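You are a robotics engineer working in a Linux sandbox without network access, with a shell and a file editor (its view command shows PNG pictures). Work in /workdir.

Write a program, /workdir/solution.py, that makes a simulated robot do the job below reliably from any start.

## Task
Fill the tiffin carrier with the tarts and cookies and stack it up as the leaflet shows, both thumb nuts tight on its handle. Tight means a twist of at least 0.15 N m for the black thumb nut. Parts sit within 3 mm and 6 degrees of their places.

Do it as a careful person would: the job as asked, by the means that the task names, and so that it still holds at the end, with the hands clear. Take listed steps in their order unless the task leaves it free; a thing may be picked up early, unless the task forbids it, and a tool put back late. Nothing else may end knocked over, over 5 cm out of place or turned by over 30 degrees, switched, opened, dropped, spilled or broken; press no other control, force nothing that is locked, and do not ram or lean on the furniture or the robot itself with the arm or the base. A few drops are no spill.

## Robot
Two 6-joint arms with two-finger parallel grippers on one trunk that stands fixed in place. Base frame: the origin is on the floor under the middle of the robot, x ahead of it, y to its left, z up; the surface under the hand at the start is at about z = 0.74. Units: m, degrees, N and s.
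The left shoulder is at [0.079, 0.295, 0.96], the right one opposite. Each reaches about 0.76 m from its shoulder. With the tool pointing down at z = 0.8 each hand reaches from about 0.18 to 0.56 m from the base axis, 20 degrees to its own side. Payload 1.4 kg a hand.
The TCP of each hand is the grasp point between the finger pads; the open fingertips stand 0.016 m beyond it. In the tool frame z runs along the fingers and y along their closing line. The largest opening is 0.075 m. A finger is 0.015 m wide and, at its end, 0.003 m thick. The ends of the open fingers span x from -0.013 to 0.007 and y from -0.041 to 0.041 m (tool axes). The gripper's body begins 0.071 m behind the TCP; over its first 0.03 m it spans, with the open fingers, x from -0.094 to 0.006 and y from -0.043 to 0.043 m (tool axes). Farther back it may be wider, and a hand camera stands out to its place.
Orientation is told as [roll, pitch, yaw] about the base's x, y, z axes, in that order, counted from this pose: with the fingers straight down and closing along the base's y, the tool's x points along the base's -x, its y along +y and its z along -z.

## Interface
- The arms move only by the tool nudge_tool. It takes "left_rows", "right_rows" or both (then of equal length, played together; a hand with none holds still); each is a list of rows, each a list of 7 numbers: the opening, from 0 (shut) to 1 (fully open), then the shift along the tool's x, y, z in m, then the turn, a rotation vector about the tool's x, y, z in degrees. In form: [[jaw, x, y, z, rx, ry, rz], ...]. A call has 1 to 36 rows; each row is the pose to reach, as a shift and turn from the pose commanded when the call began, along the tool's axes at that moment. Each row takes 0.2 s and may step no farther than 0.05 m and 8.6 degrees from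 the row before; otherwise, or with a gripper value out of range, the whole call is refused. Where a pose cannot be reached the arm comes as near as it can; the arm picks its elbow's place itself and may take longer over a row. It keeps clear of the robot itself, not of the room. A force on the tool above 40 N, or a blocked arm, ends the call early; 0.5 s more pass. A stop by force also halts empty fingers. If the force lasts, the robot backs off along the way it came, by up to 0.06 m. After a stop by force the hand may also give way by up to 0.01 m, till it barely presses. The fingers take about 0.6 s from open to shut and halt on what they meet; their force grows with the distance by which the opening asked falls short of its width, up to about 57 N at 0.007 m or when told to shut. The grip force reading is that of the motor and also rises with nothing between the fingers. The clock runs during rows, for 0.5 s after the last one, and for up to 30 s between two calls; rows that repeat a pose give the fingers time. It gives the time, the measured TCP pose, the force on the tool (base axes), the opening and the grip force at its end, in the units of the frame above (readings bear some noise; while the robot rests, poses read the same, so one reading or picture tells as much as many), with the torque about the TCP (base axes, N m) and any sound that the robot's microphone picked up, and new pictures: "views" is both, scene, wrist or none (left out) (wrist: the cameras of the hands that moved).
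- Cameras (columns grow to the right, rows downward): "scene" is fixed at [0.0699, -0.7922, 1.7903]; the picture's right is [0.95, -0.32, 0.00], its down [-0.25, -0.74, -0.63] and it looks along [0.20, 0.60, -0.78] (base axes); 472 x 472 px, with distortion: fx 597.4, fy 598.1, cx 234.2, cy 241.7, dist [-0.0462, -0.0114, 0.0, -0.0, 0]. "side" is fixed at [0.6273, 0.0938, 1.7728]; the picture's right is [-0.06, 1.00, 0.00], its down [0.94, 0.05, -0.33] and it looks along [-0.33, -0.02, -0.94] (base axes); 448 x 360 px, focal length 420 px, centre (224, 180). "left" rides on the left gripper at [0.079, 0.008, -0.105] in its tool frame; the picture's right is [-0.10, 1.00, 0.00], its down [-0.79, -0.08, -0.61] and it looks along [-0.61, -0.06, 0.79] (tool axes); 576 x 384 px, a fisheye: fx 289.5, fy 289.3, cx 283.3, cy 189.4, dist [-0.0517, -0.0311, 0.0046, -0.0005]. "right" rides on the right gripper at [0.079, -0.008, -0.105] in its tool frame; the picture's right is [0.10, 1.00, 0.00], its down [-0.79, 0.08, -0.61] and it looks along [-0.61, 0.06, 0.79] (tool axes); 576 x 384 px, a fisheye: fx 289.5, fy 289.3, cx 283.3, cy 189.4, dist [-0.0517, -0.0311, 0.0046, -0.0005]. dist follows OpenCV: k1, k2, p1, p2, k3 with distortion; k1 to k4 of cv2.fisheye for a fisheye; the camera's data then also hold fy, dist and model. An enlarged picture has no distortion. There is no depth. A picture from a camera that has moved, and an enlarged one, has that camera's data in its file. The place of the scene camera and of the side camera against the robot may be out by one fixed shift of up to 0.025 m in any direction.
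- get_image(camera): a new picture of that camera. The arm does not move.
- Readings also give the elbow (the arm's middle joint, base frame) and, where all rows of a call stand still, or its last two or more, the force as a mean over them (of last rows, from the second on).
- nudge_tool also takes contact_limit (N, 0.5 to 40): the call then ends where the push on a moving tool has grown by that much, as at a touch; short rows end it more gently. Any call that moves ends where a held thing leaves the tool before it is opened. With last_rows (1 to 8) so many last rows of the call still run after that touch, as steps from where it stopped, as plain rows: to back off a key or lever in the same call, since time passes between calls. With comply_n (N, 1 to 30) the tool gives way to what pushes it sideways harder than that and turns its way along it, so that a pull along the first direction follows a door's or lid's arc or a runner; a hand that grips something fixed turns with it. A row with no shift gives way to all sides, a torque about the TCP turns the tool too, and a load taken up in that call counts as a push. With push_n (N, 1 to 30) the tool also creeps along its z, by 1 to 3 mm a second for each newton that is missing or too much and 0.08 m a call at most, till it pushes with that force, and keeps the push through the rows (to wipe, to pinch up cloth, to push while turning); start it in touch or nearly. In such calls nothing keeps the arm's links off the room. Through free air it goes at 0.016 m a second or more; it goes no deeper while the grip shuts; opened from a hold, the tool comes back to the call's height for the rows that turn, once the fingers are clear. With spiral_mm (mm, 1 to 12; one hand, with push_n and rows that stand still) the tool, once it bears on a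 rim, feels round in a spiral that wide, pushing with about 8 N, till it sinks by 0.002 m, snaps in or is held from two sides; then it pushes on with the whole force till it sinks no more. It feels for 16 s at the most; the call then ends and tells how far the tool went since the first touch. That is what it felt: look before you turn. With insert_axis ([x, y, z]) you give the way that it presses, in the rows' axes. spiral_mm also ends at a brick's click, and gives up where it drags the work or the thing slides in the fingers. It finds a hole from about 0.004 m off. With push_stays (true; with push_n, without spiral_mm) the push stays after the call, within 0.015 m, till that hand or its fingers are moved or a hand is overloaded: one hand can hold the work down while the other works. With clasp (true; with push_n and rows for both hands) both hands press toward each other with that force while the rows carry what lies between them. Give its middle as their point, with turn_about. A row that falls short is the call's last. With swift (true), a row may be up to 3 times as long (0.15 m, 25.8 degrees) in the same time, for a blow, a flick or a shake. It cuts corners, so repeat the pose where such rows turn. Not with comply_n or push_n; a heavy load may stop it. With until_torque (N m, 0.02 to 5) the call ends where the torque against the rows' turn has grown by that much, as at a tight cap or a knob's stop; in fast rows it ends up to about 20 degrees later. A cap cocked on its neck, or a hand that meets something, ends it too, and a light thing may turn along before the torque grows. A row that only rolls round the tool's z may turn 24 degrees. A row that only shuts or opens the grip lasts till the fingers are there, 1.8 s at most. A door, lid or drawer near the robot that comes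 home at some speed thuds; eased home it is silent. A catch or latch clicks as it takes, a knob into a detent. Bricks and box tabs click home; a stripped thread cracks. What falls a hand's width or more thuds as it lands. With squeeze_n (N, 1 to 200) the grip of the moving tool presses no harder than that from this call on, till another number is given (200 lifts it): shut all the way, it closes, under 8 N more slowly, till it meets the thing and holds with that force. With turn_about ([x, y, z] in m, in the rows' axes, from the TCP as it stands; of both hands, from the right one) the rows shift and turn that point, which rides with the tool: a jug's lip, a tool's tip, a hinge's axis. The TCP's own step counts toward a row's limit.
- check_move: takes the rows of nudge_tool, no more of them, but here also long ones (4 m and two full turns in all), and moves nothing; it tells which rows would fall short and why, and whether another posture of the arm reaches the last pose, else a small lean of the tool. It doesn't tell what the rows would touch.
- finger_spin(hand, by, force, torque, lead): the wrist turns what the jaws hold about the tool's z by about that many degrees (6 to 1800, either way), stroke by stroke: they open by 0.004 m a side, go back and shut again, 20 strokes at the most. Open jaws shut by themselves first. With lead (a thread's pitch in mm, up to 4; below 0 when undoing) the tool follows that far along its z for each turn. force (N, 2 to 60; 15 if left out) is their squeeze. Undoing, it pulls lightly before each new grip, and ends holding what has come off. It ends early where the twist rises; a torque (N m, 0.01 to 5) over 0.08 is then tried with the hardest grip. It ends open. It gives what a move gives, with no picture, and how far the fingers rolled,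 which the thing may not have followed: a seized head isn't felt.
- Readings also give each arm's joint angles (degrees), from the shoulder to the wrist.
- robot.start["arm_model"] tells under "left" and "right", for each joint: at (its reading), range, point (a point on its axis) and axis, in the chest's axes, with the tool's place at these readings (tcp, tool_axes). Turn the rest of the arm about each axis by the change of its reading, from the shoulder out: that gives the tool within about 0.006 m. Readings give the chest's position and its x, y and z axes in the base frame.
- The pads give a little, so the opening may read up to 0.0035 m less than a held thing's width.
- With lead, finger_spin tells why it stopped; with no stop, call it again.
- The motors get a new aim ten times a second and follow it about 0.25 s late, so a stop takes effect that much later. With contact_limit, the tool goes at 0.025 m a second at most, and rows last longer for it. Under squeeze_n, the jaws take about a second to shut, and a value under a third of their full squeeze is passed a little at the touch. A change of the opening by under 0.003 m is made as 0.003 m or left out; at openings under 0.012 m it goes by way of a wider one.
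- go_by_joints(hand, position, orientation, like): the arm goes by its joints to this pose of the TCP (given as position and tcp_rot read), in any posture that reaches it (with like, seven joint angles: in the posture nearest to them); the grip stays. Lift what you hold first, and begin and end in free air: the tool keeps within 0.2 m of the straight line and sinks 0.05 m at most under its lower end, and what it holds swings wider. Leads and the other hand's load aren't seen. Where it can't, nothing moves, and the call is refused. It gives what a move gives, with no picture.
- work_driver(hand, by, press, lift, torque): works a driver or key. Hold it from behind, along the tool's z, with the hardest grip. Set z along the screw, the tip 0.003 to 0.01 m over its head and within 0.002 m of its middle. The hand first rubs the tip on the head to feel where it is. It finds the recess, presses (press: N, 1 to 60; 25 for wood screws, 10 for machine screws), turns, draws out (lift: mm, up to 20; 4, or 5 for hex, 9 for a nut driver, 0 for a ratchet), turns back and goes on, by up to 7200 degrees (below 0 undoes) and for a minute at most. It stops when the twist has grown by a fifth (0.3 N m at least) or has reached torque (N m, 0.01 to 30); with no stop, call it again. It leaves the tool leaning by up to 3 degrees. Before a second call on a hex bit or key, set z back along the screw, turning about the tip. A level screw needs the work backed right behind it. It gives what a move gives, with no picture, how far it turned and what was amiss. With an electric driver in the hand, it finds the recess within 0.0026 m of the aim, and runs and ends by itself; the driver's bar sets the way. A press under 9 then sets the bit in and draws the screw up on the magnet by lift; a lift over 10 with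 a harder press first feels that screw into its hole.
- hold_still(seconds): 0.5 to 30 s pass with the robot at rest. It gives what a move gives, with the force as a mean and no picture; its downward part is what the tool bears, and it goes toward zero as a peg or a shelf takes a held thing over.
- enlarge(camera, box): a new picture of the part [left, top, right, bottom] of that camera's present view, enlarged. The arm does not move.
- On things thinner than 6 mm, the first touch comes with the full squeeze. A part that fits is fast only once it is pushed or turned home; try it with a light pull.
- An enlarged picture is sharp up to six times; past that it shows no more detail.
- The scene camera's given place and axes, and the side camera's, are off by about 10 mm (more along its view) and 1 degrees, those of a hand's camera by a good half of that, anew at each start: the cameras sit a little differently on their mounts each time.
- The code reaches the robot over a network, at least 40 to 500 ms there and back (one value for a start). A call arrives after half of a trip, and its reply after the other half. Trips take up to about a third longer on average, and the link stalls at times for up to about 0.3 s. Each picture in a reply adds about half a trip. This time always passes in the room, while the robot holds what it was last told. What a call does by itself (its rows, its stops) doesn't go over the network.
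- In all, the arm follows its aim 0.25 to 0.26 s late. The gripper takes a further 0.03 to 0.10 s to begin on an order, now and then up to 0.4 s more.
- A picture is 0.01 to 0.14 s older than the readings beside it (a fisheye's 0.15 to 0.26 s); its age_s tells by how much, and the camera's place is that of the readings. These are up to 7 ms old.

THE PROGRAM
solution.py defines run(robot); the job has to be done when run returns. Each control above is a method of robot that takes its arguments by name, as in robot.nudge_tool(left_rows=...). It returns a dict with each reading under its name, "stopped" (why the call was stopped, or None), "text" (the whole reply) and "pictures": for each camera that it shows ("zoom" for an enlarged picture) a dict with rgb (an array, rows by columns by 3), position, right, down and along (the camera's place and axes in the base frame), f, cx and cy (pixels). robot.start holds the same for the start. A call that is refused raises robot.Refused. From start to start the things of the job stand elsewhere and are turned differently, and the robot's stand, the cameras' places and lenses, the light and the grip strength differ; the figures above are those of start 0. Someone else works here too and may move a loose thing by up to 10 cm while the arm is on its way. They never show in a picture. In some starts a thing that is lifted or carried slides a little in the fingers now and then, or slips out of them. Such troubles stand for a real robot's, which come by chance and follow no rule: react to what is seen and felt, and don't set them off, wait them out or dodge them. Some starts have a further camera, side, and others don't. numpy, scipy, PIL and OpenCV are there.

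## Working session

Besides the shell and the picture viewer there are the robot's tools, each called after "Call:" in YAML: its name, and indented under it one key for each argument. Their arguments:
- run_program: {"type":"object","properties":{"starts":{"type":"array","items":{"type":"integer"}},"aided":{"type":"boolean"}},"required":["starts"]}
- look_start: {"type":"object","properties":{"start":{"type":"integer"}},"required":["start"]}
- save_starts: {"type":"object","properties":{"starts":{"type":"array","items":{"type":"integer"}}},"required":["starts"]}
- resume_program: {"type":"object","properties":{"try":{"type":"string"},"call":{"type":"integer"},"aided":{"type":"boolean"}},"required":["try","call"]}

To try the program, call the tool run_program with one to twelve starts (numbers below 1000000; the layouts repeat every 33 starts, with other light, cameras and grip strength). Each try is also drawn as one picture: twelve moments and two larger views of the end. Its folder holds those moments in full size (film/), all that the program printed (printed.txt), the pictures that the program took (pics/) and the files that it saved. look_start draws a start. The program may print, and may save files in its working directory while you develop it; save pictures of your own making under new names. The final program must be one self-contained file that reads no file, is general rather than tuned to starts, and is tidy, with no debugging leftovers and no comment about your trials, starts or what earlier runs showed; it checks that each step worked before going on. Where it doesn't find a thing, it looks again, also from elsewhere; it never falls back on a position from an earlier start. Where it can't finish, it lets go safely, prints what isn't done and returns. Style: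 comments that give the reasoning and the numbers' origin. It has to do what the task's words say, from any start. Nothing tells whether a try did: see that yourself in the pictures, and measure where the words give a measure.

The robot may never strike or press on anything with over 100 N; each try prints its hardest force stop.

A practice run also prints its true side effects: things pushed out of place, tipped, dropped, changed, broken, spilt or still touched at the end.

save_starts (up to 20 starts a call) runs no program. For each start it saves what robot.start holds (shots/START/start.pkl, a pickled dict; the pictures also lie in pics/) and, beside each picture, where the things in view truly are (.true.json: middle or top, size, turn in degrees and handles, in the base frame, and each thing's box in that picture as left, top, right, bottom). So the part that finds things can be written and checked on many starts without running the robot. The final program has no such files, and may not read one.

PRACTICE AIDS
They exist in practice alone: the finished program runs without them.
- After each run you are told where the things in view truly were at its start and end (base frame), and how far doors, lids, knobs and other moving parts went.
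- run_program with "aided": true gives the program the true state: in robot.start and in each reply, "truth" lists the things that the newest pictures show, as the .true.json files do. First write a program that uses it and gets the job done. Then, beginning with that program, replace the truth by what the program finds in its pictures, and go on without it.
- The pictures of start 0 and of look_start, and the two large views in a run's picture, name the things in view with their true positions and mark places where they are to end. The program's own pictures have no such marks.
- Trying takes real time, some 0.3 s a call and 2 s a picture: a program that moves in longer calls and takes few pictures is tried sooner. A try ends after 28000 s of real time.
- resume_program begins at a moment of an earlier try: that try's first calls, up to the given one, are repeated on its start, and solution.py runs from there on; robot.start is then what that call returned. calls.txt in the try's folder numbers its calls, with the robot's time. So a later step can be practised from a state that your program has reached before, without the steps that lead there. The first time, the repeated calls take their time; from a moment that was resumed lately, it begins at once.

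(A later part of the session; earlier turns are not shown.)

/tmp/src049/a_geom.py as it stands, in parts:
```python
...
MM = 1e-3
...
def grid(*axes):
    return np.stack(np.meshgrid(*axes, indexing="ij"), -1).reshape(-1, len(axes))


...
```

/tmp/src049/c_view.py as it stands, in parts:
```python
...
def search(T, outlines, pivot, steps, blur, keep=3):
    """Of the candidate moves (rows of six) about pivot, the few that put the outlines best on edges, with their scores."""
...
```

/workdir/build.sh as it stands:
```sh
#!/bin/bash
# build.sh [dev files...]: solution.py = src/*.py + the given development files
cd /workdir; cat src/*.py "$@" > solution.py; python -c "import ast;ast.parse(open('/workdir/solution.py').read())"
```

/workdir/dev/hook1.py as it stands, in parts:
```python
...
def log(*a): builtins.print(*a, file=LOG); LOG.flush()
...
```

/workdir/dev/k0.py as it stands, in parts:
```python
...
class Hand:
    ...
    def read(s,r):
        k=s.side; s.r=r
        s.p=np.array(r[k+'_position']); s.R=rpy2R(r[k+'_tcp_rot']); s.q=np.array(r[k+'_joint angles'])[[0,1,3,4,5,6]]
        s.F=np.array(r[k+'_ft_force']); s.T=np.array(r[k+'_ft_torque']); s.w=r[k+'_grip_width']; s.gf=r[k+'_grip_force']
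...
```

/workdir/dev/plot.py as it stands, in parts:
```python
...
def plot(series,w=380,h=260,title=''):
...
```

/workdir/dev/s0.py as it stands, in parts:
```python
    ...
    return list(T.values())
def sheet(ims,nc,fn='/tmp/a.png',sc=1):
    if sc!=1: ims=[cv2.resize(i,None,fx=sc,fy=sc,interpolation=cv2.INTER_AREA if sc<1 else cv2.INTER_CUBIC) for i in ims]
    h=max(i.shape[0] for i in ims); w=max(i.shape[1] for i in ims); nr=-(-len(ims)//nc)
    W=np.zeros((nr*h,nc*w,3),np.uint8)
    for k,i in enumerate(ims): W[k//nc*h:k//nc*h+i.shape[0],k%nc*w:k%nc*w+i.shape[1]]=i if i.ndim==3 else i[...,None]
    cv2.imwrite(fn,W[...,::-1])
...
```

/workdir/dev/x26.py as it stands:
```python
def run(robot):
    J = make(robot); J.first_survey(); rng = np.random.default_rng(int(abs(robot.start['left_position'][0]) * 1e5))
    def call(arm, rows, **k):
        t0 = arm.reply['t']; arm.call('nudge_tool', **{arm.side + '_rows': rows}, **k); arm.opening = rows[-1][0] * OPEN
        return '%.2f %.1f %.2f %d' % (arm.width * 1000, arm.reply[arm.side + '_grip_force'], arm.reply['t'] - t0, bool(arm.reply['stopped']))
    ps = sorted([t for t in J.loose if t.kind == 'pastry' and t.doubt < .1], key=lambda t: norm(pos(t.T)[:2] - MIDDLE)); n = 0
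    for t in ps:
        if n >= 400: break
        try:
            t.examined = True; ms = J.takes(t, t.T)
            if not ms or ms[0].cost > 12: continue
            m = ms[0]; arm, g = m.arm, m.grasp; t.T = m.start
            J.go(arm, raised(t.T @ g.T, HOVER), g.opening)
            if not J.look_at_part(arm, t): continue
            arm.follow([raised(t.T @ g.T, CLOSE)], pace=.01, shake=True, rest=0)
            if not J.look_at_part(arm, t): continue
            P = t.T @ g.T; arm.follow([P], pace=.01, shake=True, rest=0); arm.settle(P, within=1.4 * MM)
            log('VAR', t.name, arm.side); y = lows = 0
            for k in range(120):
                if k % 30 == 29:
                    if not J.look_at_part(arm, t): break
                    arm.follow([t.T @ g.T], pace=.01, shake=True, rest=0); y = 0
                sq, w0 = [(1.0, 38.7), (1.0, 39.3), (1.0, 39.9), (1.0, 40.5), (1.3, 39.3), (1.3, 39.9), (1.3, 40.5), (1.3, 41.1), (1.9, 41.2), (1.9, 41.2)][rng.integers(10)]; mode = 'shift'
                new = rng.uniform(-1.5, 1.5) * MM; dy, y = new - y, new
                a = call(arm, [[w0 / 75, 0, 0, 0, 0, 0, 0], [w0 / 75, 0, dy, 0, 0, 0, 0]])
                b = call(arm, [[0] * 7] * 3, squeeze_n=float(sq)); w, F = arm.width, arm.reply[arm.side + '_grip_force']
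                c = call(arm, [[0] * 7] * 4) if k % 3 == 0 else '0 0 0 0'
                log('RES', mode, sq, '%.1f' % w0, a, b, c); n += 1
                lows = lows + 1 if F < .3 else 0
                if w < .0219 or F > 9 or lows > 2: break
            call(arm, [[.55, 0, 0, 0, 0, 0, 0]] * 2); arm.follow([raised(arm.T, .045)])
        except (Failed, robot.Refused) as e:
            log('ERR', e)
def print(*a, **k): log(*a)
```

```bash
cd /workdir; python - <<'E'
s=open('dev/x26.py').read()
a=s.index("                sq, w0 = [("); b=s.index("                lows = lows")
s=s[:a]+"""                sq, w0 = [(1.9, 41.3), (1.9, 41.9), (1.3, 41.1)][rng.integers(3)]
                new = rng.uniform(-1.5, 1.5) * MM; dy, y = new - y, new
                a = call(arm, [[w0 / 75, 0, 0, 0, 0, 0, 0], [w0 / 75, 0, dy, 0, 0, 0, 0]])
                nn = int(rng.integers(3, 8)); S = []; T = []
                def jig(n, sign): return [[0, 0, 0, 0, 0, 0, sign * .3 * ((i + 1) % 2)] for i in range(n)]
                sign = (-1) ** k; t0 = arm.reply['t']
                S.append(call(arm, jig(nn, sign), squeeze_n=float(sq))); tt = nn % 2
                while arm.reply['t'] - t0 < 3.2:
                    S.append(call(arm, jig(1, sign * (-1 if tt else 1)))); tt = 1 - tt
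                w, F = arm.width, arm.reply[arm.side + '_grip_force']
                log('SER', sq, w0, nn, '|', ' | '.join(S)); n += 1
"""+s[b:]
s=s.replace("n >= 400","n >= 260")
open('dev/x27.py','w').write(s)
E
./build.sh dev/hook0.py dev/hook1.py dev/x27.py
```

```text
(no output)
```

Call:
run_program:
  starts: [138,148,146,163]

```text
start 138: the program ran to its end; ended at 1607 s after 1383 calls; force stops 0; side effects: tiffin pineapple0 broken; tiffin chocolate1 broken; tiffin chocolate3 broken; tiffin cashew2 broken; picture: runs/053_start138/film.png
truly, at the start (base frame, m): tiffin carrier base middle [0.479, 0.098, 0.803], turned -86.0 degrees; green tiffin tier middle [0.344, 0.423, 0.755], turned -92.0 degrees; baked pineapple tart middle [0.379, 0.037, 0.751], turned -56.0 degrees; baked pineapple tart middle [0.523, -0.204, 0.755], turned 149.0 degrees; baked pineapple tart middle [0.62, -0.07, 0.751], turned -173.0 degrees; baked pineapple tart middle [0.412, -0.263, 0.751], turned -86.0 degrees; yellow tiffin tier middle [0.313, 0.231, 0.755], turned 3.0 degrees; chocolate tart middle [0.253, 0.008, 0.751], turned 67.0 degrees; chocolate tart middle [0.612, 0.016, 0.751], turned 110.0 degrees; chocolate tart middle [0.485, -0.026, 0.759], turned -68.0 degrees; chocolate tart middle [0.359, -0.125, 0.759], turned 6.0 degrees; pink tiffin tier middle [0.478, 0.428, 0.755], turned -90.0 degrees; cashew cookie middle [0.603, 0.071, 0.751], turned -20.0 degrees; cashew cookie middle [0.623, -0.19, 0.751], turned 68.0 degrees; cashew cookie middle [0.389, -0.045, 0.759], turned -50.0 degrees; cashew cookie middle [0.547, -0.024, 0.755], turned 162.0 degrees
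truly, at the end (base frame, m): tiffin carrier base middle [0.479, 0.098, 0.803], turned -86.0 degrees; green tiffin tier middle [0.344, 0.423, 0.755], turned -92.0 degrees; baked pineapple tart middle [0.38, 0.04, 0.751], turned -56.0 degrees; baked pineapple tart middle [0.523, -0.204, 0.755], turned 149.0 degrees; baked pineapple tart middle [0.62, -0.07, 0.751], turned -173.0 degrees; baked pineapple tart middle [0.412, -0.263, 0.751], turned -86.0 degrees; yellow tiffin tier middle [0.313, 0.231, 0.755], turned 3.0 degrees; chocolate tart middle [0.258, 0.015, 0.751], turned 61.0 degrees; chocolate tart middle [0.615, 0.015, 0.751], turned 106.0 degrees; chocolate tart middle [0.485, -0.026, 0.759], turned -68.0 degrees; chocolate tart middle [0.361, -0.125, 0.759], turned 4.0 degrees; pink tiffin tier middle [0.478, 0.428, 0.755], turned -90.0 degrees; cashew cookie middle [0.643, 0.059, 0.751], turned -61.0 degrees; cashew cookie middle [0.623, -0.19, 0.751], turned 68.0 degrees; cashew cookie middle [0.39, -0.045, 0.759], turned -50.0 degrees; cashew cookie middle [0.547, -0.023, 0.755], turned 162.0 degrees

start 148: the program ran to its end; ended at 1435 s after 1219 calls; force stops 0; side effects: tiffin pineapple3 broken; tiffin chocolate0 broken; tiffin chocolate1 broken; tiffin chocolate3 broken; tiffin cashew0 broken; tiffin cashew1 broken; picture: runs/053_start148/film.png
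truly, at the start (base frame, m): tiffin carrier base middle [0.456, 0.142, 0.803], turned 21.0 degrees; green tiffin tier middle [0.318, 0.468, 0.755], turned -82.0 degrees; baked pineapple tart middle [0.273, -0.045, 0.759], turned -50.0 degrees; baked pineapple tart middle [0.22, -0.111, 0.751], turned 121.0 degrees; baked pineapple tart middle [0.477, -0.064, 0.759], turned -80.0 degrees; baked pineapple tart middle [0.219, 0.167, 0.751], turned -28.0 degrees; yellow tiffin tier middle [0.271, 0.303, 0.755], turned -4.0 degrees; chocolate tart middle [0.256, 0.094, 0.751], turned -105.0 degrees; chocolate tart middle [0.23, -0.194, 0.751], turned -63.0 degrees; chocolate tart middle [0.406, -0.048, 0.759], turned -91.0 degrees; chocolate tart middle [0.363, -0.132, 0.759], turned 99.0 degrees; pink tiffin tier middle [0.496, 0.483, 0.755], turned -52.0 degrees; cashew cookie middle [0.46, -0.009, 0.759], turned 101.0 degrees; cashew cookie middle [0.346, -0.195, 0.751], turned 118.0 degrees; cashew cookie middle [0.21, 0.032, 0.751], turned 89.0 degrees; cashew cookie middle [0.342, 0.007, 0.759], turned 167.0 degrees
truly, at the end (base frame, m): tiffin carrier base middle [0.456, 0.142, 0.803], turned 21.0 degrees; green tiffin tier middle [0.318, 0.468, 0.755], turned -82.0 degrees; baked pineapple tart middle [0.273, -0.045, 0.759], turned -50.0 degrees; baked pineapple tart middle [0.22, -0.111, 0.751], turned 121.0 degrees; baked pineapple tart middle [0.477, -0.064, 0.759], turned -80.0 degrees; baked pineapple tart middle [0.223, 0.164, 0.751], turned -31.0 degrees; yellow tiffin tier middle [0.271, 0.303, 0.755], turned -4.0 degrees; chocolate tart middle [0.253, 0.1, 0.751], turned -97.0 degrees; chocolate tart middle [0.23, -0.2, 0.751], turned -68.0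 degrees; chocolate tart middle [0.406, -0.048, 0.759], turned -91.0 degrees; chocolate tart middle [0.362, -0.132, 0.759], turned 102.0 degrees; pink tiffin tier middle [0.496, 0.483, 0.755], turned -52.0 degrees; cashew cookie middle [0.462, -0.012, 0.759], turned 101.0 degrees; cashew cookie middle [0.345, -0.195, 0.751], turned 117.0 degrees; cashew cookie middle [0.211, 0.033, 0.751], turned 90.0 degrees; cashew cookie middle [0.342, 0.007, 0.759], turned 167.0 degrees

start 146: the program ran to its end; ended at 1567 s after 1218 calls; force stops 0; side effects: tiffin pineapple0 broken; tiffin pineapple2 broken; tiffin chocolate0 broken; tiffin chocolate3 broken; tiffin cashew1 broken; picture: runs/053_start146/film.png
truly, at the start (base frame, m): tiffin carrier base middle [0.492, 0.008, 0.803], turned 4.0 degrees; green tiffin tier middle [0.31, 0.305, 0.755], turned -95.0 degrees; baked pineapple tart middle [0.536, -0.137, 0.751], turned 107.0 degrees; baked pineapple tart middle [0.284, -0.213, 0.759], turned 29.0 degrees; baked pineapple tart middle [0.543, -0.28, 0.751], turned 176.0 degrees; baked pineapple tart middle [0.396, -0.176, 0.759], turned 12.0 degrees; yellow tiffin tier middle [0.285, 0.146, 0.755], turned 5.0 degrees; chocolate tart middle [0.208, -0.151, 0.751], turned -8.0 degrees; chocolate tart middle [0.487, -0.282, 0.759], turned -162.0 degrees; chocolate tart middle [0.297, -0.402, 0.751], turned 175.0 degrees; chocolate tart middle [0.608, -0.189, 0.751], turned -179.0 degrees; pink tiffin tier middle [0.498, 0.31, 0.755], turned 95.0 degrees; cashew cookie middle [0.468, -0.134, 0.759], turned -155.0 degrees; cashew cookie middle [0.354, -0.362, 0.751], turned 109.0 degrees; cashew cookie middle [0.48, -0.189, 0.759],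 turned -140.0 degrees; cashew cookie middle [0.256, -0.109, 0.755], turned 94.0 degrees
truly, at the end (base frame, m): tiffin carrier base middle [0.492, 0.008, 0.803], turned 4.0 degrees; green tiffin tier middle [0.31, 0.305, 0.755], turned -95.0 degrees; baked pineapple tart middle [0.545, -0.134, 0.751], turned 112.0 degrees; baked pineapple tart middle [0.284, -0.213, 0.759], turned 29.0 degrees; baked pineapple tart middle [0.545, -0.28, 0.751], turned 174.0 degrees; baked pineapple tart middle [0.396, -0.176, 0.759], turned 12.0 degrees; yellow tiffin tier middle [0.285, 0.146, 0.755], turned 5.0 degrees; chocolate tart middle [0.211, -0.149, 0.751], turned -14.0 degrees; chocolate tart middle [0.51, -0.283, 0.754], turned -114.0 degrees; chocolate tart middle [0.301, -0.403, 0.751], turned 172.0 degrees; chocolate tart middle [0.613, -0.188, 0.751], turned 178.0 degrees; pink tiffin tier middle [0.498, 0.31, 0.755], turned 95.0 degrees; cashew cookie middle [0.468, -0.134, 0.759], turned -155.0 degrees; cashew cookie middle [0.359, -0.365, 0.751], turned 111.0 degrees; cashew cookie middle [0.48, -0.189, 0.759], turned -140.0 degrees; cashew cookie middle [0.256, -0.109, 0.755], turned 94.0 degrees

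start 163: the program ran to its end; ended at 2072 s after 1285 calls; force stops 0; side effects: tiffin pineapple1 broken; tiffin pineapple2 broken; tiffin chocolate0 broken; tiffin chocolate2 broken; tiffin cashew1 broken; tiffin cashew3 broken; picture: runs/053_start163/film.png
truly, at the start (base frame, m): tiffin carrier base middle [0.5, -0.016, 0.803], turned -8.0 degrees; green tiffin tier middle [0.292, 0.375, 0.755], turned 164.0 degrees; baked pineapple tart middle [0.205, -0.133, 0.751], turned -10.0 degrees; baked pineapple tart middle [0.217, -0.285, 0.751], turned -115.0 degrees; baked pineapple tart middle [0.269, -0.047, 0.751], turned 59.0 degrees; baked pineapple tart middle [0.425, -0.283, 0.759], turned -12.0 degrees; yellow tiffin tier middle [0.3, 0.155, 0.755], turned -3.0 degrees; chocolate tart middle [0.206, -0.007, 0.751], turned -19.0 degrees; chocolate tart middle [0.408, -0.195, 0.759], turned -121.0 degrees; chocolate tart middle [0.36, -0.352, 0.751], turned 102.0 degrees; chocolate tart middle [0.295, -0.353, 0.751], turned -162.0 degrees; pink tiffin tier middle [0.49, 0.303, 0.755], turned 178.0 degrees; cashew cookie middle [0.458, -0.174, 0.759], turned -81.0 degrees; cashew cookie middle [0.523, -0.121, 0.751], turned -159.0 degrees; cashew cookie middle [0.328, -0.208, 0.759], turned -21.0 degrees; cashew cookie middle [0.538, -0.272, 0.751], turned 154.0 degrees
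truly, at the end (base frame, m): tiffin carrier base middle [0.5, -0.016, 0.803], turned -8.0 degrees; green tiffin tier middle [0.292, 0.375, 0.755], turned 164.0 degrees; baked pineapple tart middle [0.205, -0.133, 0.751], turned -10.0 degrees; baked pineapple tart middle [0.213, -0.28, 0.751], turned -120.0 degrees; baked pineapple tart middle [0.269, -0.047, 0.751], turned 61.0 degrees; baked pineapple tart middle [0.425, -0.283, 0.759], turned -12.0 degrees; yellow tiffin tier middle [0.3, 0.155, 0.755], turned -3.0 degrees; chocolate tart middle [0.206, -0.007, 0.751], turned -20.0 degrees; chocolate tart middle [0.408, -0.195, 0.759], turned -121.0 degrees; chocolate tart middle [0.361, -0.352, 0.751], turned 99.0 degrees; chocolate tart middle [0.293, -0.352, 0.751], turned -172.0 degrees; pink tiffin tier middle [0.49, 0.303, 0.755], turned 178.0 degrees; cashew cookie middle [0.458, -0.174, 0.759], turned -81.0 degrees; cashew cookie middle [0.53, -0.118, 0.751], turned -164.0 degrees; cashew cookie middle [0.328, -0.208, 0.759], turned -21.0 degrees; cashew cookie middle [0.547, -0.272, 0.751], turned 158.0 degrees
```

```bash
cd /workdir; cat > /tmp/g11.py <<'E'
import glob,numpy as np,matplotlib; matplotlib.use('Agg'); import matplotlib.pyplot as plt
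S=[]
for f in sorted(glob.glob('runs/053*/log.txt')):
    rr=[]
    for l in open(f):
        if l.startswith('SER'):
            p=l.split('|'); _,sq,w0,n=p[0].split(); v=np.array([[float(x) for x in q.split()] for q in p[1:]])
            rr.append(dict(s=f[13:16],sq=float(sq),w0=float(w0),n=int(n),w=v[:,0],F=v[:,1],dt=v[:,2],st=v[:,3]))
    lat=np.median([r['dt'][0]-.2*r['n']-.5 for r in rr]); print(f,lat,len(rr))
    for r in rr: r['t']=.2*r['n']+.5+np.r_[0,np.cumsum(r['dt'][1:])]
    S+=rr
import pickle; pickle.dump(S,open('/tmp/S.pkl','wb'))
fig,ax=plt.subplots(3,2,figsize=(13,11)); rng=np.random.default_rng(0)
for k,key in enumerate([(1.9,41.3),(1.9,41.9),(1.3,41.1)]):
    for r in S:
        if (r['sq'],r['w0'])==key:
            bad=r['w'].min()<22.6; j=rng.uniform(-.04,.04)
            ax[k,0].plot(r['t']+j,r['w'],'.-' if bad else '.',c='r' if bad else 'b',lw=.5,ms=4,alpha=.6); ax[k,1].plot(r['t']+j,r['F'],'.',c='r' if bad else 'b',ms=4,alpha=.6)
    ax[k,0].set_ylim(16,36); ax[k,0].set_title(str(key)); ax[k,0].grid(); ax[k,1].grid(); ax[k,1].set_ylim(0,22)
plt.tight_layout(); plt.savefig('/tmp/a.png',dpi=85)
E
python /tmp/g11.py
```

```text
Traceback (most recent call last):
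  File "/tmp/g11.py", line 1, in <module>
    import glob,numpy as np,matplotlib; matplotlib.use('Agg'); import matplotlib.pyplot as plt
    ^^^^^^^^^^^^^^^^^^^^^^^^^^^^^^^^^^
ModuleNotFoundError: No module named 'matplotlib'
```

View /tmp/a.png

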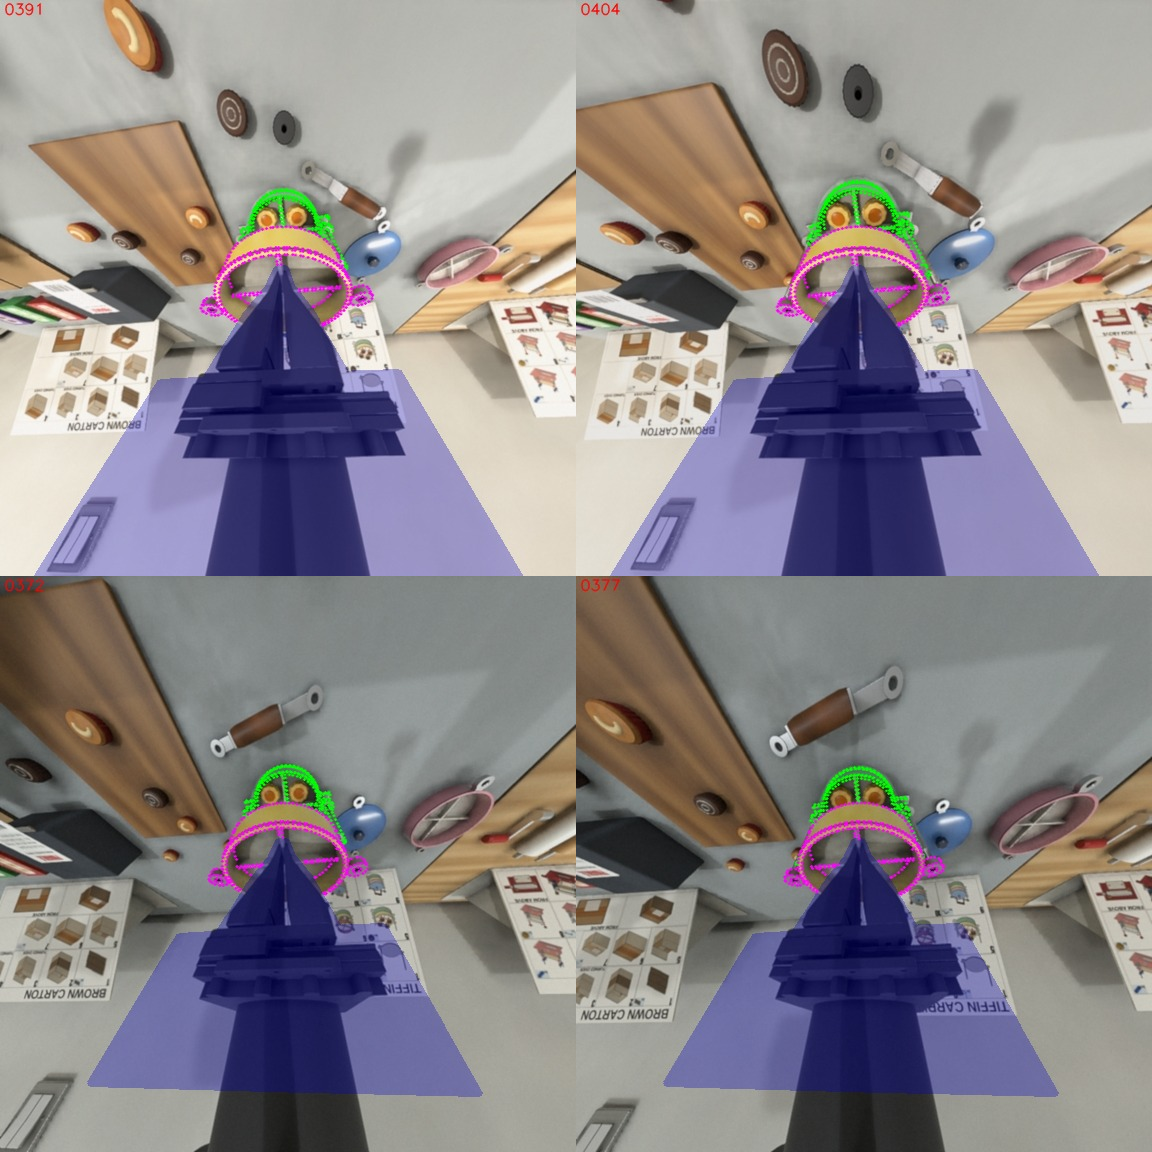

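```bash
cd /workdir; sed -i 's/^import glob,numpy as np,matplotlib.*/import glob,numpy as np/; /^fig,ax/,$d' /tmp/g11.py; cat >> /tmp/g11.py <<'E'
for r in sorted(S,key=lambda r:r['n']):
    if r['w'].min()<22.0: print(r['s'],r['sq'],r['w0'],'  '.join('%.1f:%.1f/%.1f%s'%(t,w,F,'!'*int(s)) for t,w,F,s in zip(r['t'],r['w'],r['F'],r['st'])))
E
python /tmp/g11.py
```

```text
runs/053_start138/log.txt 0.09999999999999987 279
runs/053_start146/log.txt 0.19999999999999996 259
runs/053_start148/log.txt 0.09999999999999987 241
runs/053_start163/log.txt 0.3999999999999999 320
t13 1.3 41.1 1.1:25.0/1.3  3.3:0.0/0.0!
t14 1.9 41.3 1.1:27.5/4.7  3.0:20.6/10.4
t14 1.9 41.9 1.1:26.2/3.8  2.4:21.7/5.8  3.1:21.7/5.8  3.9:21.7/6.0
t16 1.3 41.1 1.1:28.3/1.3  2.9:21.1/15.8
t16 1.9 41.3 1.1:26.5/2.8  2.9:18.7/13.9
t14 1.3 41.1 1.3:28.6/1.2  3.0:20.8/4.6
t14 1.3 41.1 1.3:27.7/0.7  2.7:20.9/13.5  3.5:21.3/4.9
t14 1.9 41.3 1.3:26.2/2.7  2.7:21.3/18.5  4.0:17.9/3.2
t13 1.3 41.1 1.5:23.2/1.5  3.0:19.3/6.5
t13 1.9 41.3 1.5:26.6/2.4  2.9:22.1/5.9  4.2:19.6/5.8
t14 1.3 41.1 1.5:27.0/10.5  2.9:21.3/17.3  4.1:19.8/6.1
t13 1.3 41.1 1.7:22.9/1.1  3.0:18.7/5.2
t14 1.3 41.1 1.7:23.5/11.6  3.0:17.4/11.1
t14 1.9 41.3 1.7:23.1/16.1  3.1:21.2/6.0
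t14 1.9 41.3 1.7:21.8/6.5  3.1:21.8/5.0
t14 1.9 41.9 1.7:22.0/6.2  3.0:19.4/16.5
t14 1.9 41.3 1.7:21.7/7.3  2.5:21.3/6.1  3.2:21.3/6.1
t14 1.3 41.1 1.7:23.2/18.3  3.0:20.5/3.4
t16 1.9 41.9 1.7:24.4/1.7  2.9:21.3/5.6
t16 1.3 41.1 1.7:21.8/12.9  2.8:21.5/5.9
t13 1.3 41.1 1.9:22.6/14.1  2.7:21.7/4.6
t14 1.3 41.1 1.9:0.0/23.8!
t16 1.3 41.1 1.9:23.0/16.7  3.6:21.8/5.0
t16 1.9 41.9 1.9:23.1/8.0  3.6:18.5/18.1
```

```bash
cd /workdir; grep -h "^RES" runs/048_start*/log.txt | head -3; python - <<'E'
import glob,re,numpy as np,collections
D=collections.defaultdict(list)
for f in glob.glob('runs/04[3-9]_start*/log.txt'):
    if '048' in f: continue
    last=None
    for l in open(f):
        m=re.search(r'pick (pineapple|chocolate|cashew) at (\S+) (\S+) (\S+) lean (\d+) .*? tilt (\S+)',l)
        if m: last=(m[1],int(m[5]),float(m[6]))
        elif ' pick ' in l: last=None
        m=re.search(r'grip 0.0 -> (\S+) F (\S+)',l)
        if m and last and float(m[1])>15:
            k='side' if 60<last[1]<120 else 'head' if last[1]>=120 else 'tilt%d'%(last[2]//15*15)
            D[k].append((float(m[1]),float(m[2]))); D[last[0]].append(D[k][-1]); last=None
for k,v in sorted(D.items()):
    v=np.array(v); ok=v[:,1]<8; a=np.polyfit(v[ok,0],v[ok,1],1)
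    print('%-10s n %3d  slope %.2f F(25.3) %.2f  w pct'%(k,len(v),a[0],np.polyval(a,25.3)),np.percentile(v[:,0],[1,5,25,50,75,95]).round(1),'n<23',(v[:,0]<23).sum())
E
```

```text
RES tier m0 24.6 2.7 dur 1.7 pre - - dF 0.5 2.5 -1.3 off -0.6 1.6 0.9 out 1.2 err -0.7 -0.4 -0.1 yaw 32 tilt 20
RES tier m1 26.0 1.8 dur 1.6 pre 29.7 0.1 dF -3.1 -3.6 -1.5 off 1.8 -4.1 -0.6 out -2.8 err -1.7 2.0 1.0 yaw 32 tilt 20
RES tier m0 24.8 3.0 dur 1.8 pre - - dF 1.6 -0.2 0.5 off 3.2 0.1 -0.9 out -3.2 err -0.6 -0.7 -0.8 yaw 32 tilt 20
cashew     n 167  slope -0.93 F(25.3) 2.89  w pct [22.  23.8 24.8 25.2 26.5 27. ] n<23 3
chocolate  n 167  slope -0.64 F(25.3) 2.78  w pct [22.6 23.7 24.8 25.2 26.2 27. ] n<23 4
head       n   6  slope -0.80 F(25.3) 2.96  w pct [23.8 24.  24.9 26.  27.  27.3] n<23 0
pineapple  n 258  slope -0.68 F(25.3) 2.79  w pct [20.1 23.6 24.8 25.3 26.5 27.1] n<23 8
side       n  17  slope -0.34 F(25.3) 2.87  w pct [18.8 19.6 24.8 25.2 26.4 30. ] n<23 2
tilt-15    n  22  slope -0.63 F(25.3) 3.10  w pct [23.3 23.5 24.5 24.8 25.2 27.2] n<23 0
tilt-30    n   4  slope -0.00 F(25.3) 3.30  w pct [24.7 24.7 24.8 25.  25.2 25.3] n<23 0
tilt0      n 123  slope -0.64 F(25.3) 2.66  w pct [21.1 23.8 24.8 25.4 26.5 27.1] n<23 3
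tilt15     n 332  slope -0.86 F(25.3) 2.81  w pct [22.2 23.7 24.8 25.2 26.4 27. ] n<23 10
tilt30     n  68  slope -1.08 F(25.3) 3.03  w pct [23.4 23.8 24.8 25.2 26.4 27.1] n<23 0
tilt45     n  20  slope -1.13 F(25.3) 2.97  w pct [23.6 23.7 25.  25.2 26.6 27.3] n<23 0
```

```bash
cd /workdir; for v in P1 J; do for s in 13 15 16 29 9; do echo -n "$v $s: "; grep -h "^RES $v " runs/041_start$s/log.txt | awk '{printf "%s ", $3}' | cut -c1-330; echo; done; done
```

```text
P1 13: 19.2/8.0!@1.9 25.9/0.1@2.3 25.0/0.1@2.1 25.0/0.2@2.1 25.0/0.2@2.1 25.9/0.1@1.9 25.0/0.0@2.2 25.9/0.0@1.9 25.0/0.0@2.1 25.9/0.1@1.9 25.0/0.0@2.0 25.9/0.1@2.3 25.0/0.0@2.0 25.0/0.0@2.1 25.9/0.1@1.9 25.0/0.0@2.1 25.0/0.0@2.1 25.0/0.0@2.1 25.0/0.1@2.0 25.9/0.1@2.1 25.9/0.2@1.9 25.0/0.1@2.1 25.0/0.1@2.1 25.9/0.1@2.1 26.6/0.0!@2.7 25.

P1 15: 26.4/0.1!@2.4 25.4/0.4@2.0 25.7/0.5@1.9 25.7/0.4@1.9 25.7/0.4@2.0 25.7/0.3@2.0 25.7/0.5@2.0 25.7/0.1@2.0 26.0/0.1@2.1 27.0/0.1@1.7 27.0/0.0@1.8 26.0/0.0@2.0 27.0/0.1@1.9 26.0/0.1@1.9 26.0/0.1@1.8 26.0/0.1@1.8 25.1/0.6@2.0 25.1/0.2@2.0 26.0/0.0@1.7 25.1/0.4@2.0 26.4/0.1@2.0 25.1/0.9@2.0 25.4/0.3@1.9 25.4/0.2@2.0 27.0/1.6@1.9 25.4

P1 16: 27.0/2.0@2.4 24.8/3.8!@2.2 27.3/1.4@1.9 26.4/3.4!@2.2 27.0/0.2@2.0 26.0/0.1@2.4 25.1/0.4@2.2 25.1/0.6@2.1 25.4/0.5@2.2 25.4/0.0@2.2 25.4/0.7@2.2 26.4/0.1@2.0 26.4/0.1@2.0 26.4/0.1@1.9 26.4/0.0@2.0 26.4/0.2@2.0 25.4/0.5@2.2 25.7/0.0@2.2 25.7/0.1@2.1 26.7/0.2@2.0 25.7/0.1@2.3 25.7/0.3@2.2 26.7/0.1@2.2 25.7/0.1@2.2 19.2/11.1!@2.0 2

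P1 29: 25.6/2.3!@1.9 25.2/2.9!@1.8 26.4/0.0!@2.2 25.6/0.3@2.1 25.6/0.5@2.0 25.6/0.5@2.0 25.6/0.5@2.1 25.6/0.3@2.0 25.6/0.1@2.0 25.6/0.1@2.0 25.6/0.5@2.0 26.0/0.3@1.9 26.0/0.4@2.0 24.8/0.6@2.1 26.0/0.0@1.8 26.0/0.0@2.0 25.2/0.2@2.0 25.2/0.6@2.0 26.0/0.1@2.0 26.0/0.1@1.8 26.0/0.0@2.0 25.2/0.1@2.0 26.4/0.0@2.0 25.2/0.5@2.0 

P1 9: 28.1/0.6@2.1 26.2/0.9!@2.4 27.0/1.7!@2.2 24.6/4.2!@2.3 25.4/3.4!@2.1 26.7/2.0!@2.2 25.4/2.5!@2.1 27.3/1.3!@2.1 25.9/0.0@2.0 25.9/0.0@2.1 27.0/0.0@2.1 27.0/0.1@1.9 25.9/0.1@2.1 27.0/0.1@1.9 25.1/0.7@2.1 25.1/0.0@2.1 26.2/0.0@2.1 26.2/0.1@1.9 26.2/0.0@1.9 25.1/0.2@2.1 25.4/0.2@2.1 25.4/0.3@2.1 25.4/0.6@2.1 25.4/0.1@2.0 25.4/2.7!@2

J 13: 26.4/1.8!@1.2 26.6/1.4@1.5 26.2/0.2!@1.1 26.2/0.1@1.5 26.2/0.0@1.5 26.2/0.3@1.5 26.2/0.1@1.5 26.2/0.1@1.5 26.2/0.1@1.5 26.2/0.1@1.5 26.2/0.1@1.5 26.2/0.1@1.4 26.2/0.1@1.6 26.2/0.1@1.5 26.2/0.0@1.5 26.2/0.1@1.5 26.2/0.1@1.5 26.2/0.1@1.4 26.2/0.2@1.5 26.2/0.1@1.5 26.2/0.0@1.5 26.2/0.1@1.5 26.2/0.1@1.5 26.2/0.1@1.5 26.4/2.5!@1.7 26

J 15: 26.7/2.2@1.3 25.7/2.5!@1.0 25.7/2.6!@1.5 25.7/2.1!@1.5 26.0/2.6!@1.1 26.4/1.8!@1.4 26.7/1.8@1.4 25.7/2.7!@1.0 25.7/1.9!@1.0 25.7/2.9!@1.6 26.0/2.8!@1.6 26.4/2.2!@1.7 26.7/1.6@1.4 26.0/2.2!@1.1 26.4/2.2!@1.1 26.7/2.0@1.5 25.7/2.6!@1.9 26.0/2.9!@1.4 26.4/2.4!@1.1 26.7/1.5@1.4 26.0/2.1!@1.0 26.4/2.3!@1.6 26.7/2.2@1.3 26.4/2.1!@1.6 

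J 16: 25.7/2.7!@1.2 25.7/2.5!@1.3 26.0/1.7!@1.7 26.4/1.6!@1.3 26.7/1.9@1.7 25.7/2.4!@1.2 25.7/1.8!@1.3 25.7/2.2!@1.3 26.0/1.8!@2.1 26.4/1.6!@1.9 26.7/1.8@1.7 25.7/2.4!@1.8 26.0/2.5!@1.3 26.0/2.5!@1.8 26.4/1.7!@1.3 26.7/1.9@1.6 26.0/1.8!@1.4 26.4/2.1!@1.8 26.7/2.1@1.6 26.0/2.2!@1.3 26.4/1.8!@1.9 26.7/1.4@1.5 25.7/2.1!@1.3 26.0/1.8!@1.3

J 29: 26.4/1.7@1.3 24.8/2.8!@1.0 26.4/1.8!@1.2 26.8/2.1@1.4 25.6/2.2!@1.1 25.2/3.3!@1.0 26.4/1.9!@1.8 23.6/6.5!@1.1 26.8/0.1@1.4 26.8/0.0@1.4 26.8/0.0@1.4 26.8/0.1@1.4 26.8/0.0@1.4 26.8/0.1@1.4 26.8/0.0@1.6 26.8/0.1@1.4 26.8/0.0@1.4 26.8/0.0@1.4 26.8/0.1@1.4 26.8/0.1@1.4 26.8/0.0@1.4 26.8/0.1@1.4 26.8/0.0@1.4 26.8/0.0@1.4 

J 9: 26.2/1.3!@1.2 25.7/2.4!@1.1 25.1/2.6!@1.1 25.1/3.4!@1.6 25.1/3.8@1.4 26.2/1.9!@1.1 25.7/2.4@1.5 25.1/3.5@1.4 26.2/1.7!@1.2 25.4/3.0!@1.6 25.4/2.8!@1.5 25.4/3.1@1.5 25.4/2.5!@1.5 25.4/3.0@1.5 25.1/3.5@1.5 26.5/1.3@1.4 25.7/2.1!@1.3 25.1/3.2@1.4 26.5/1.7!@1.7 25.7/2.6!@1.1 25.7/2.1!@1.1 25.7/2.7!@1.6 25.1/2.6!@1.1 25.7/2.5!@1.6 25
```

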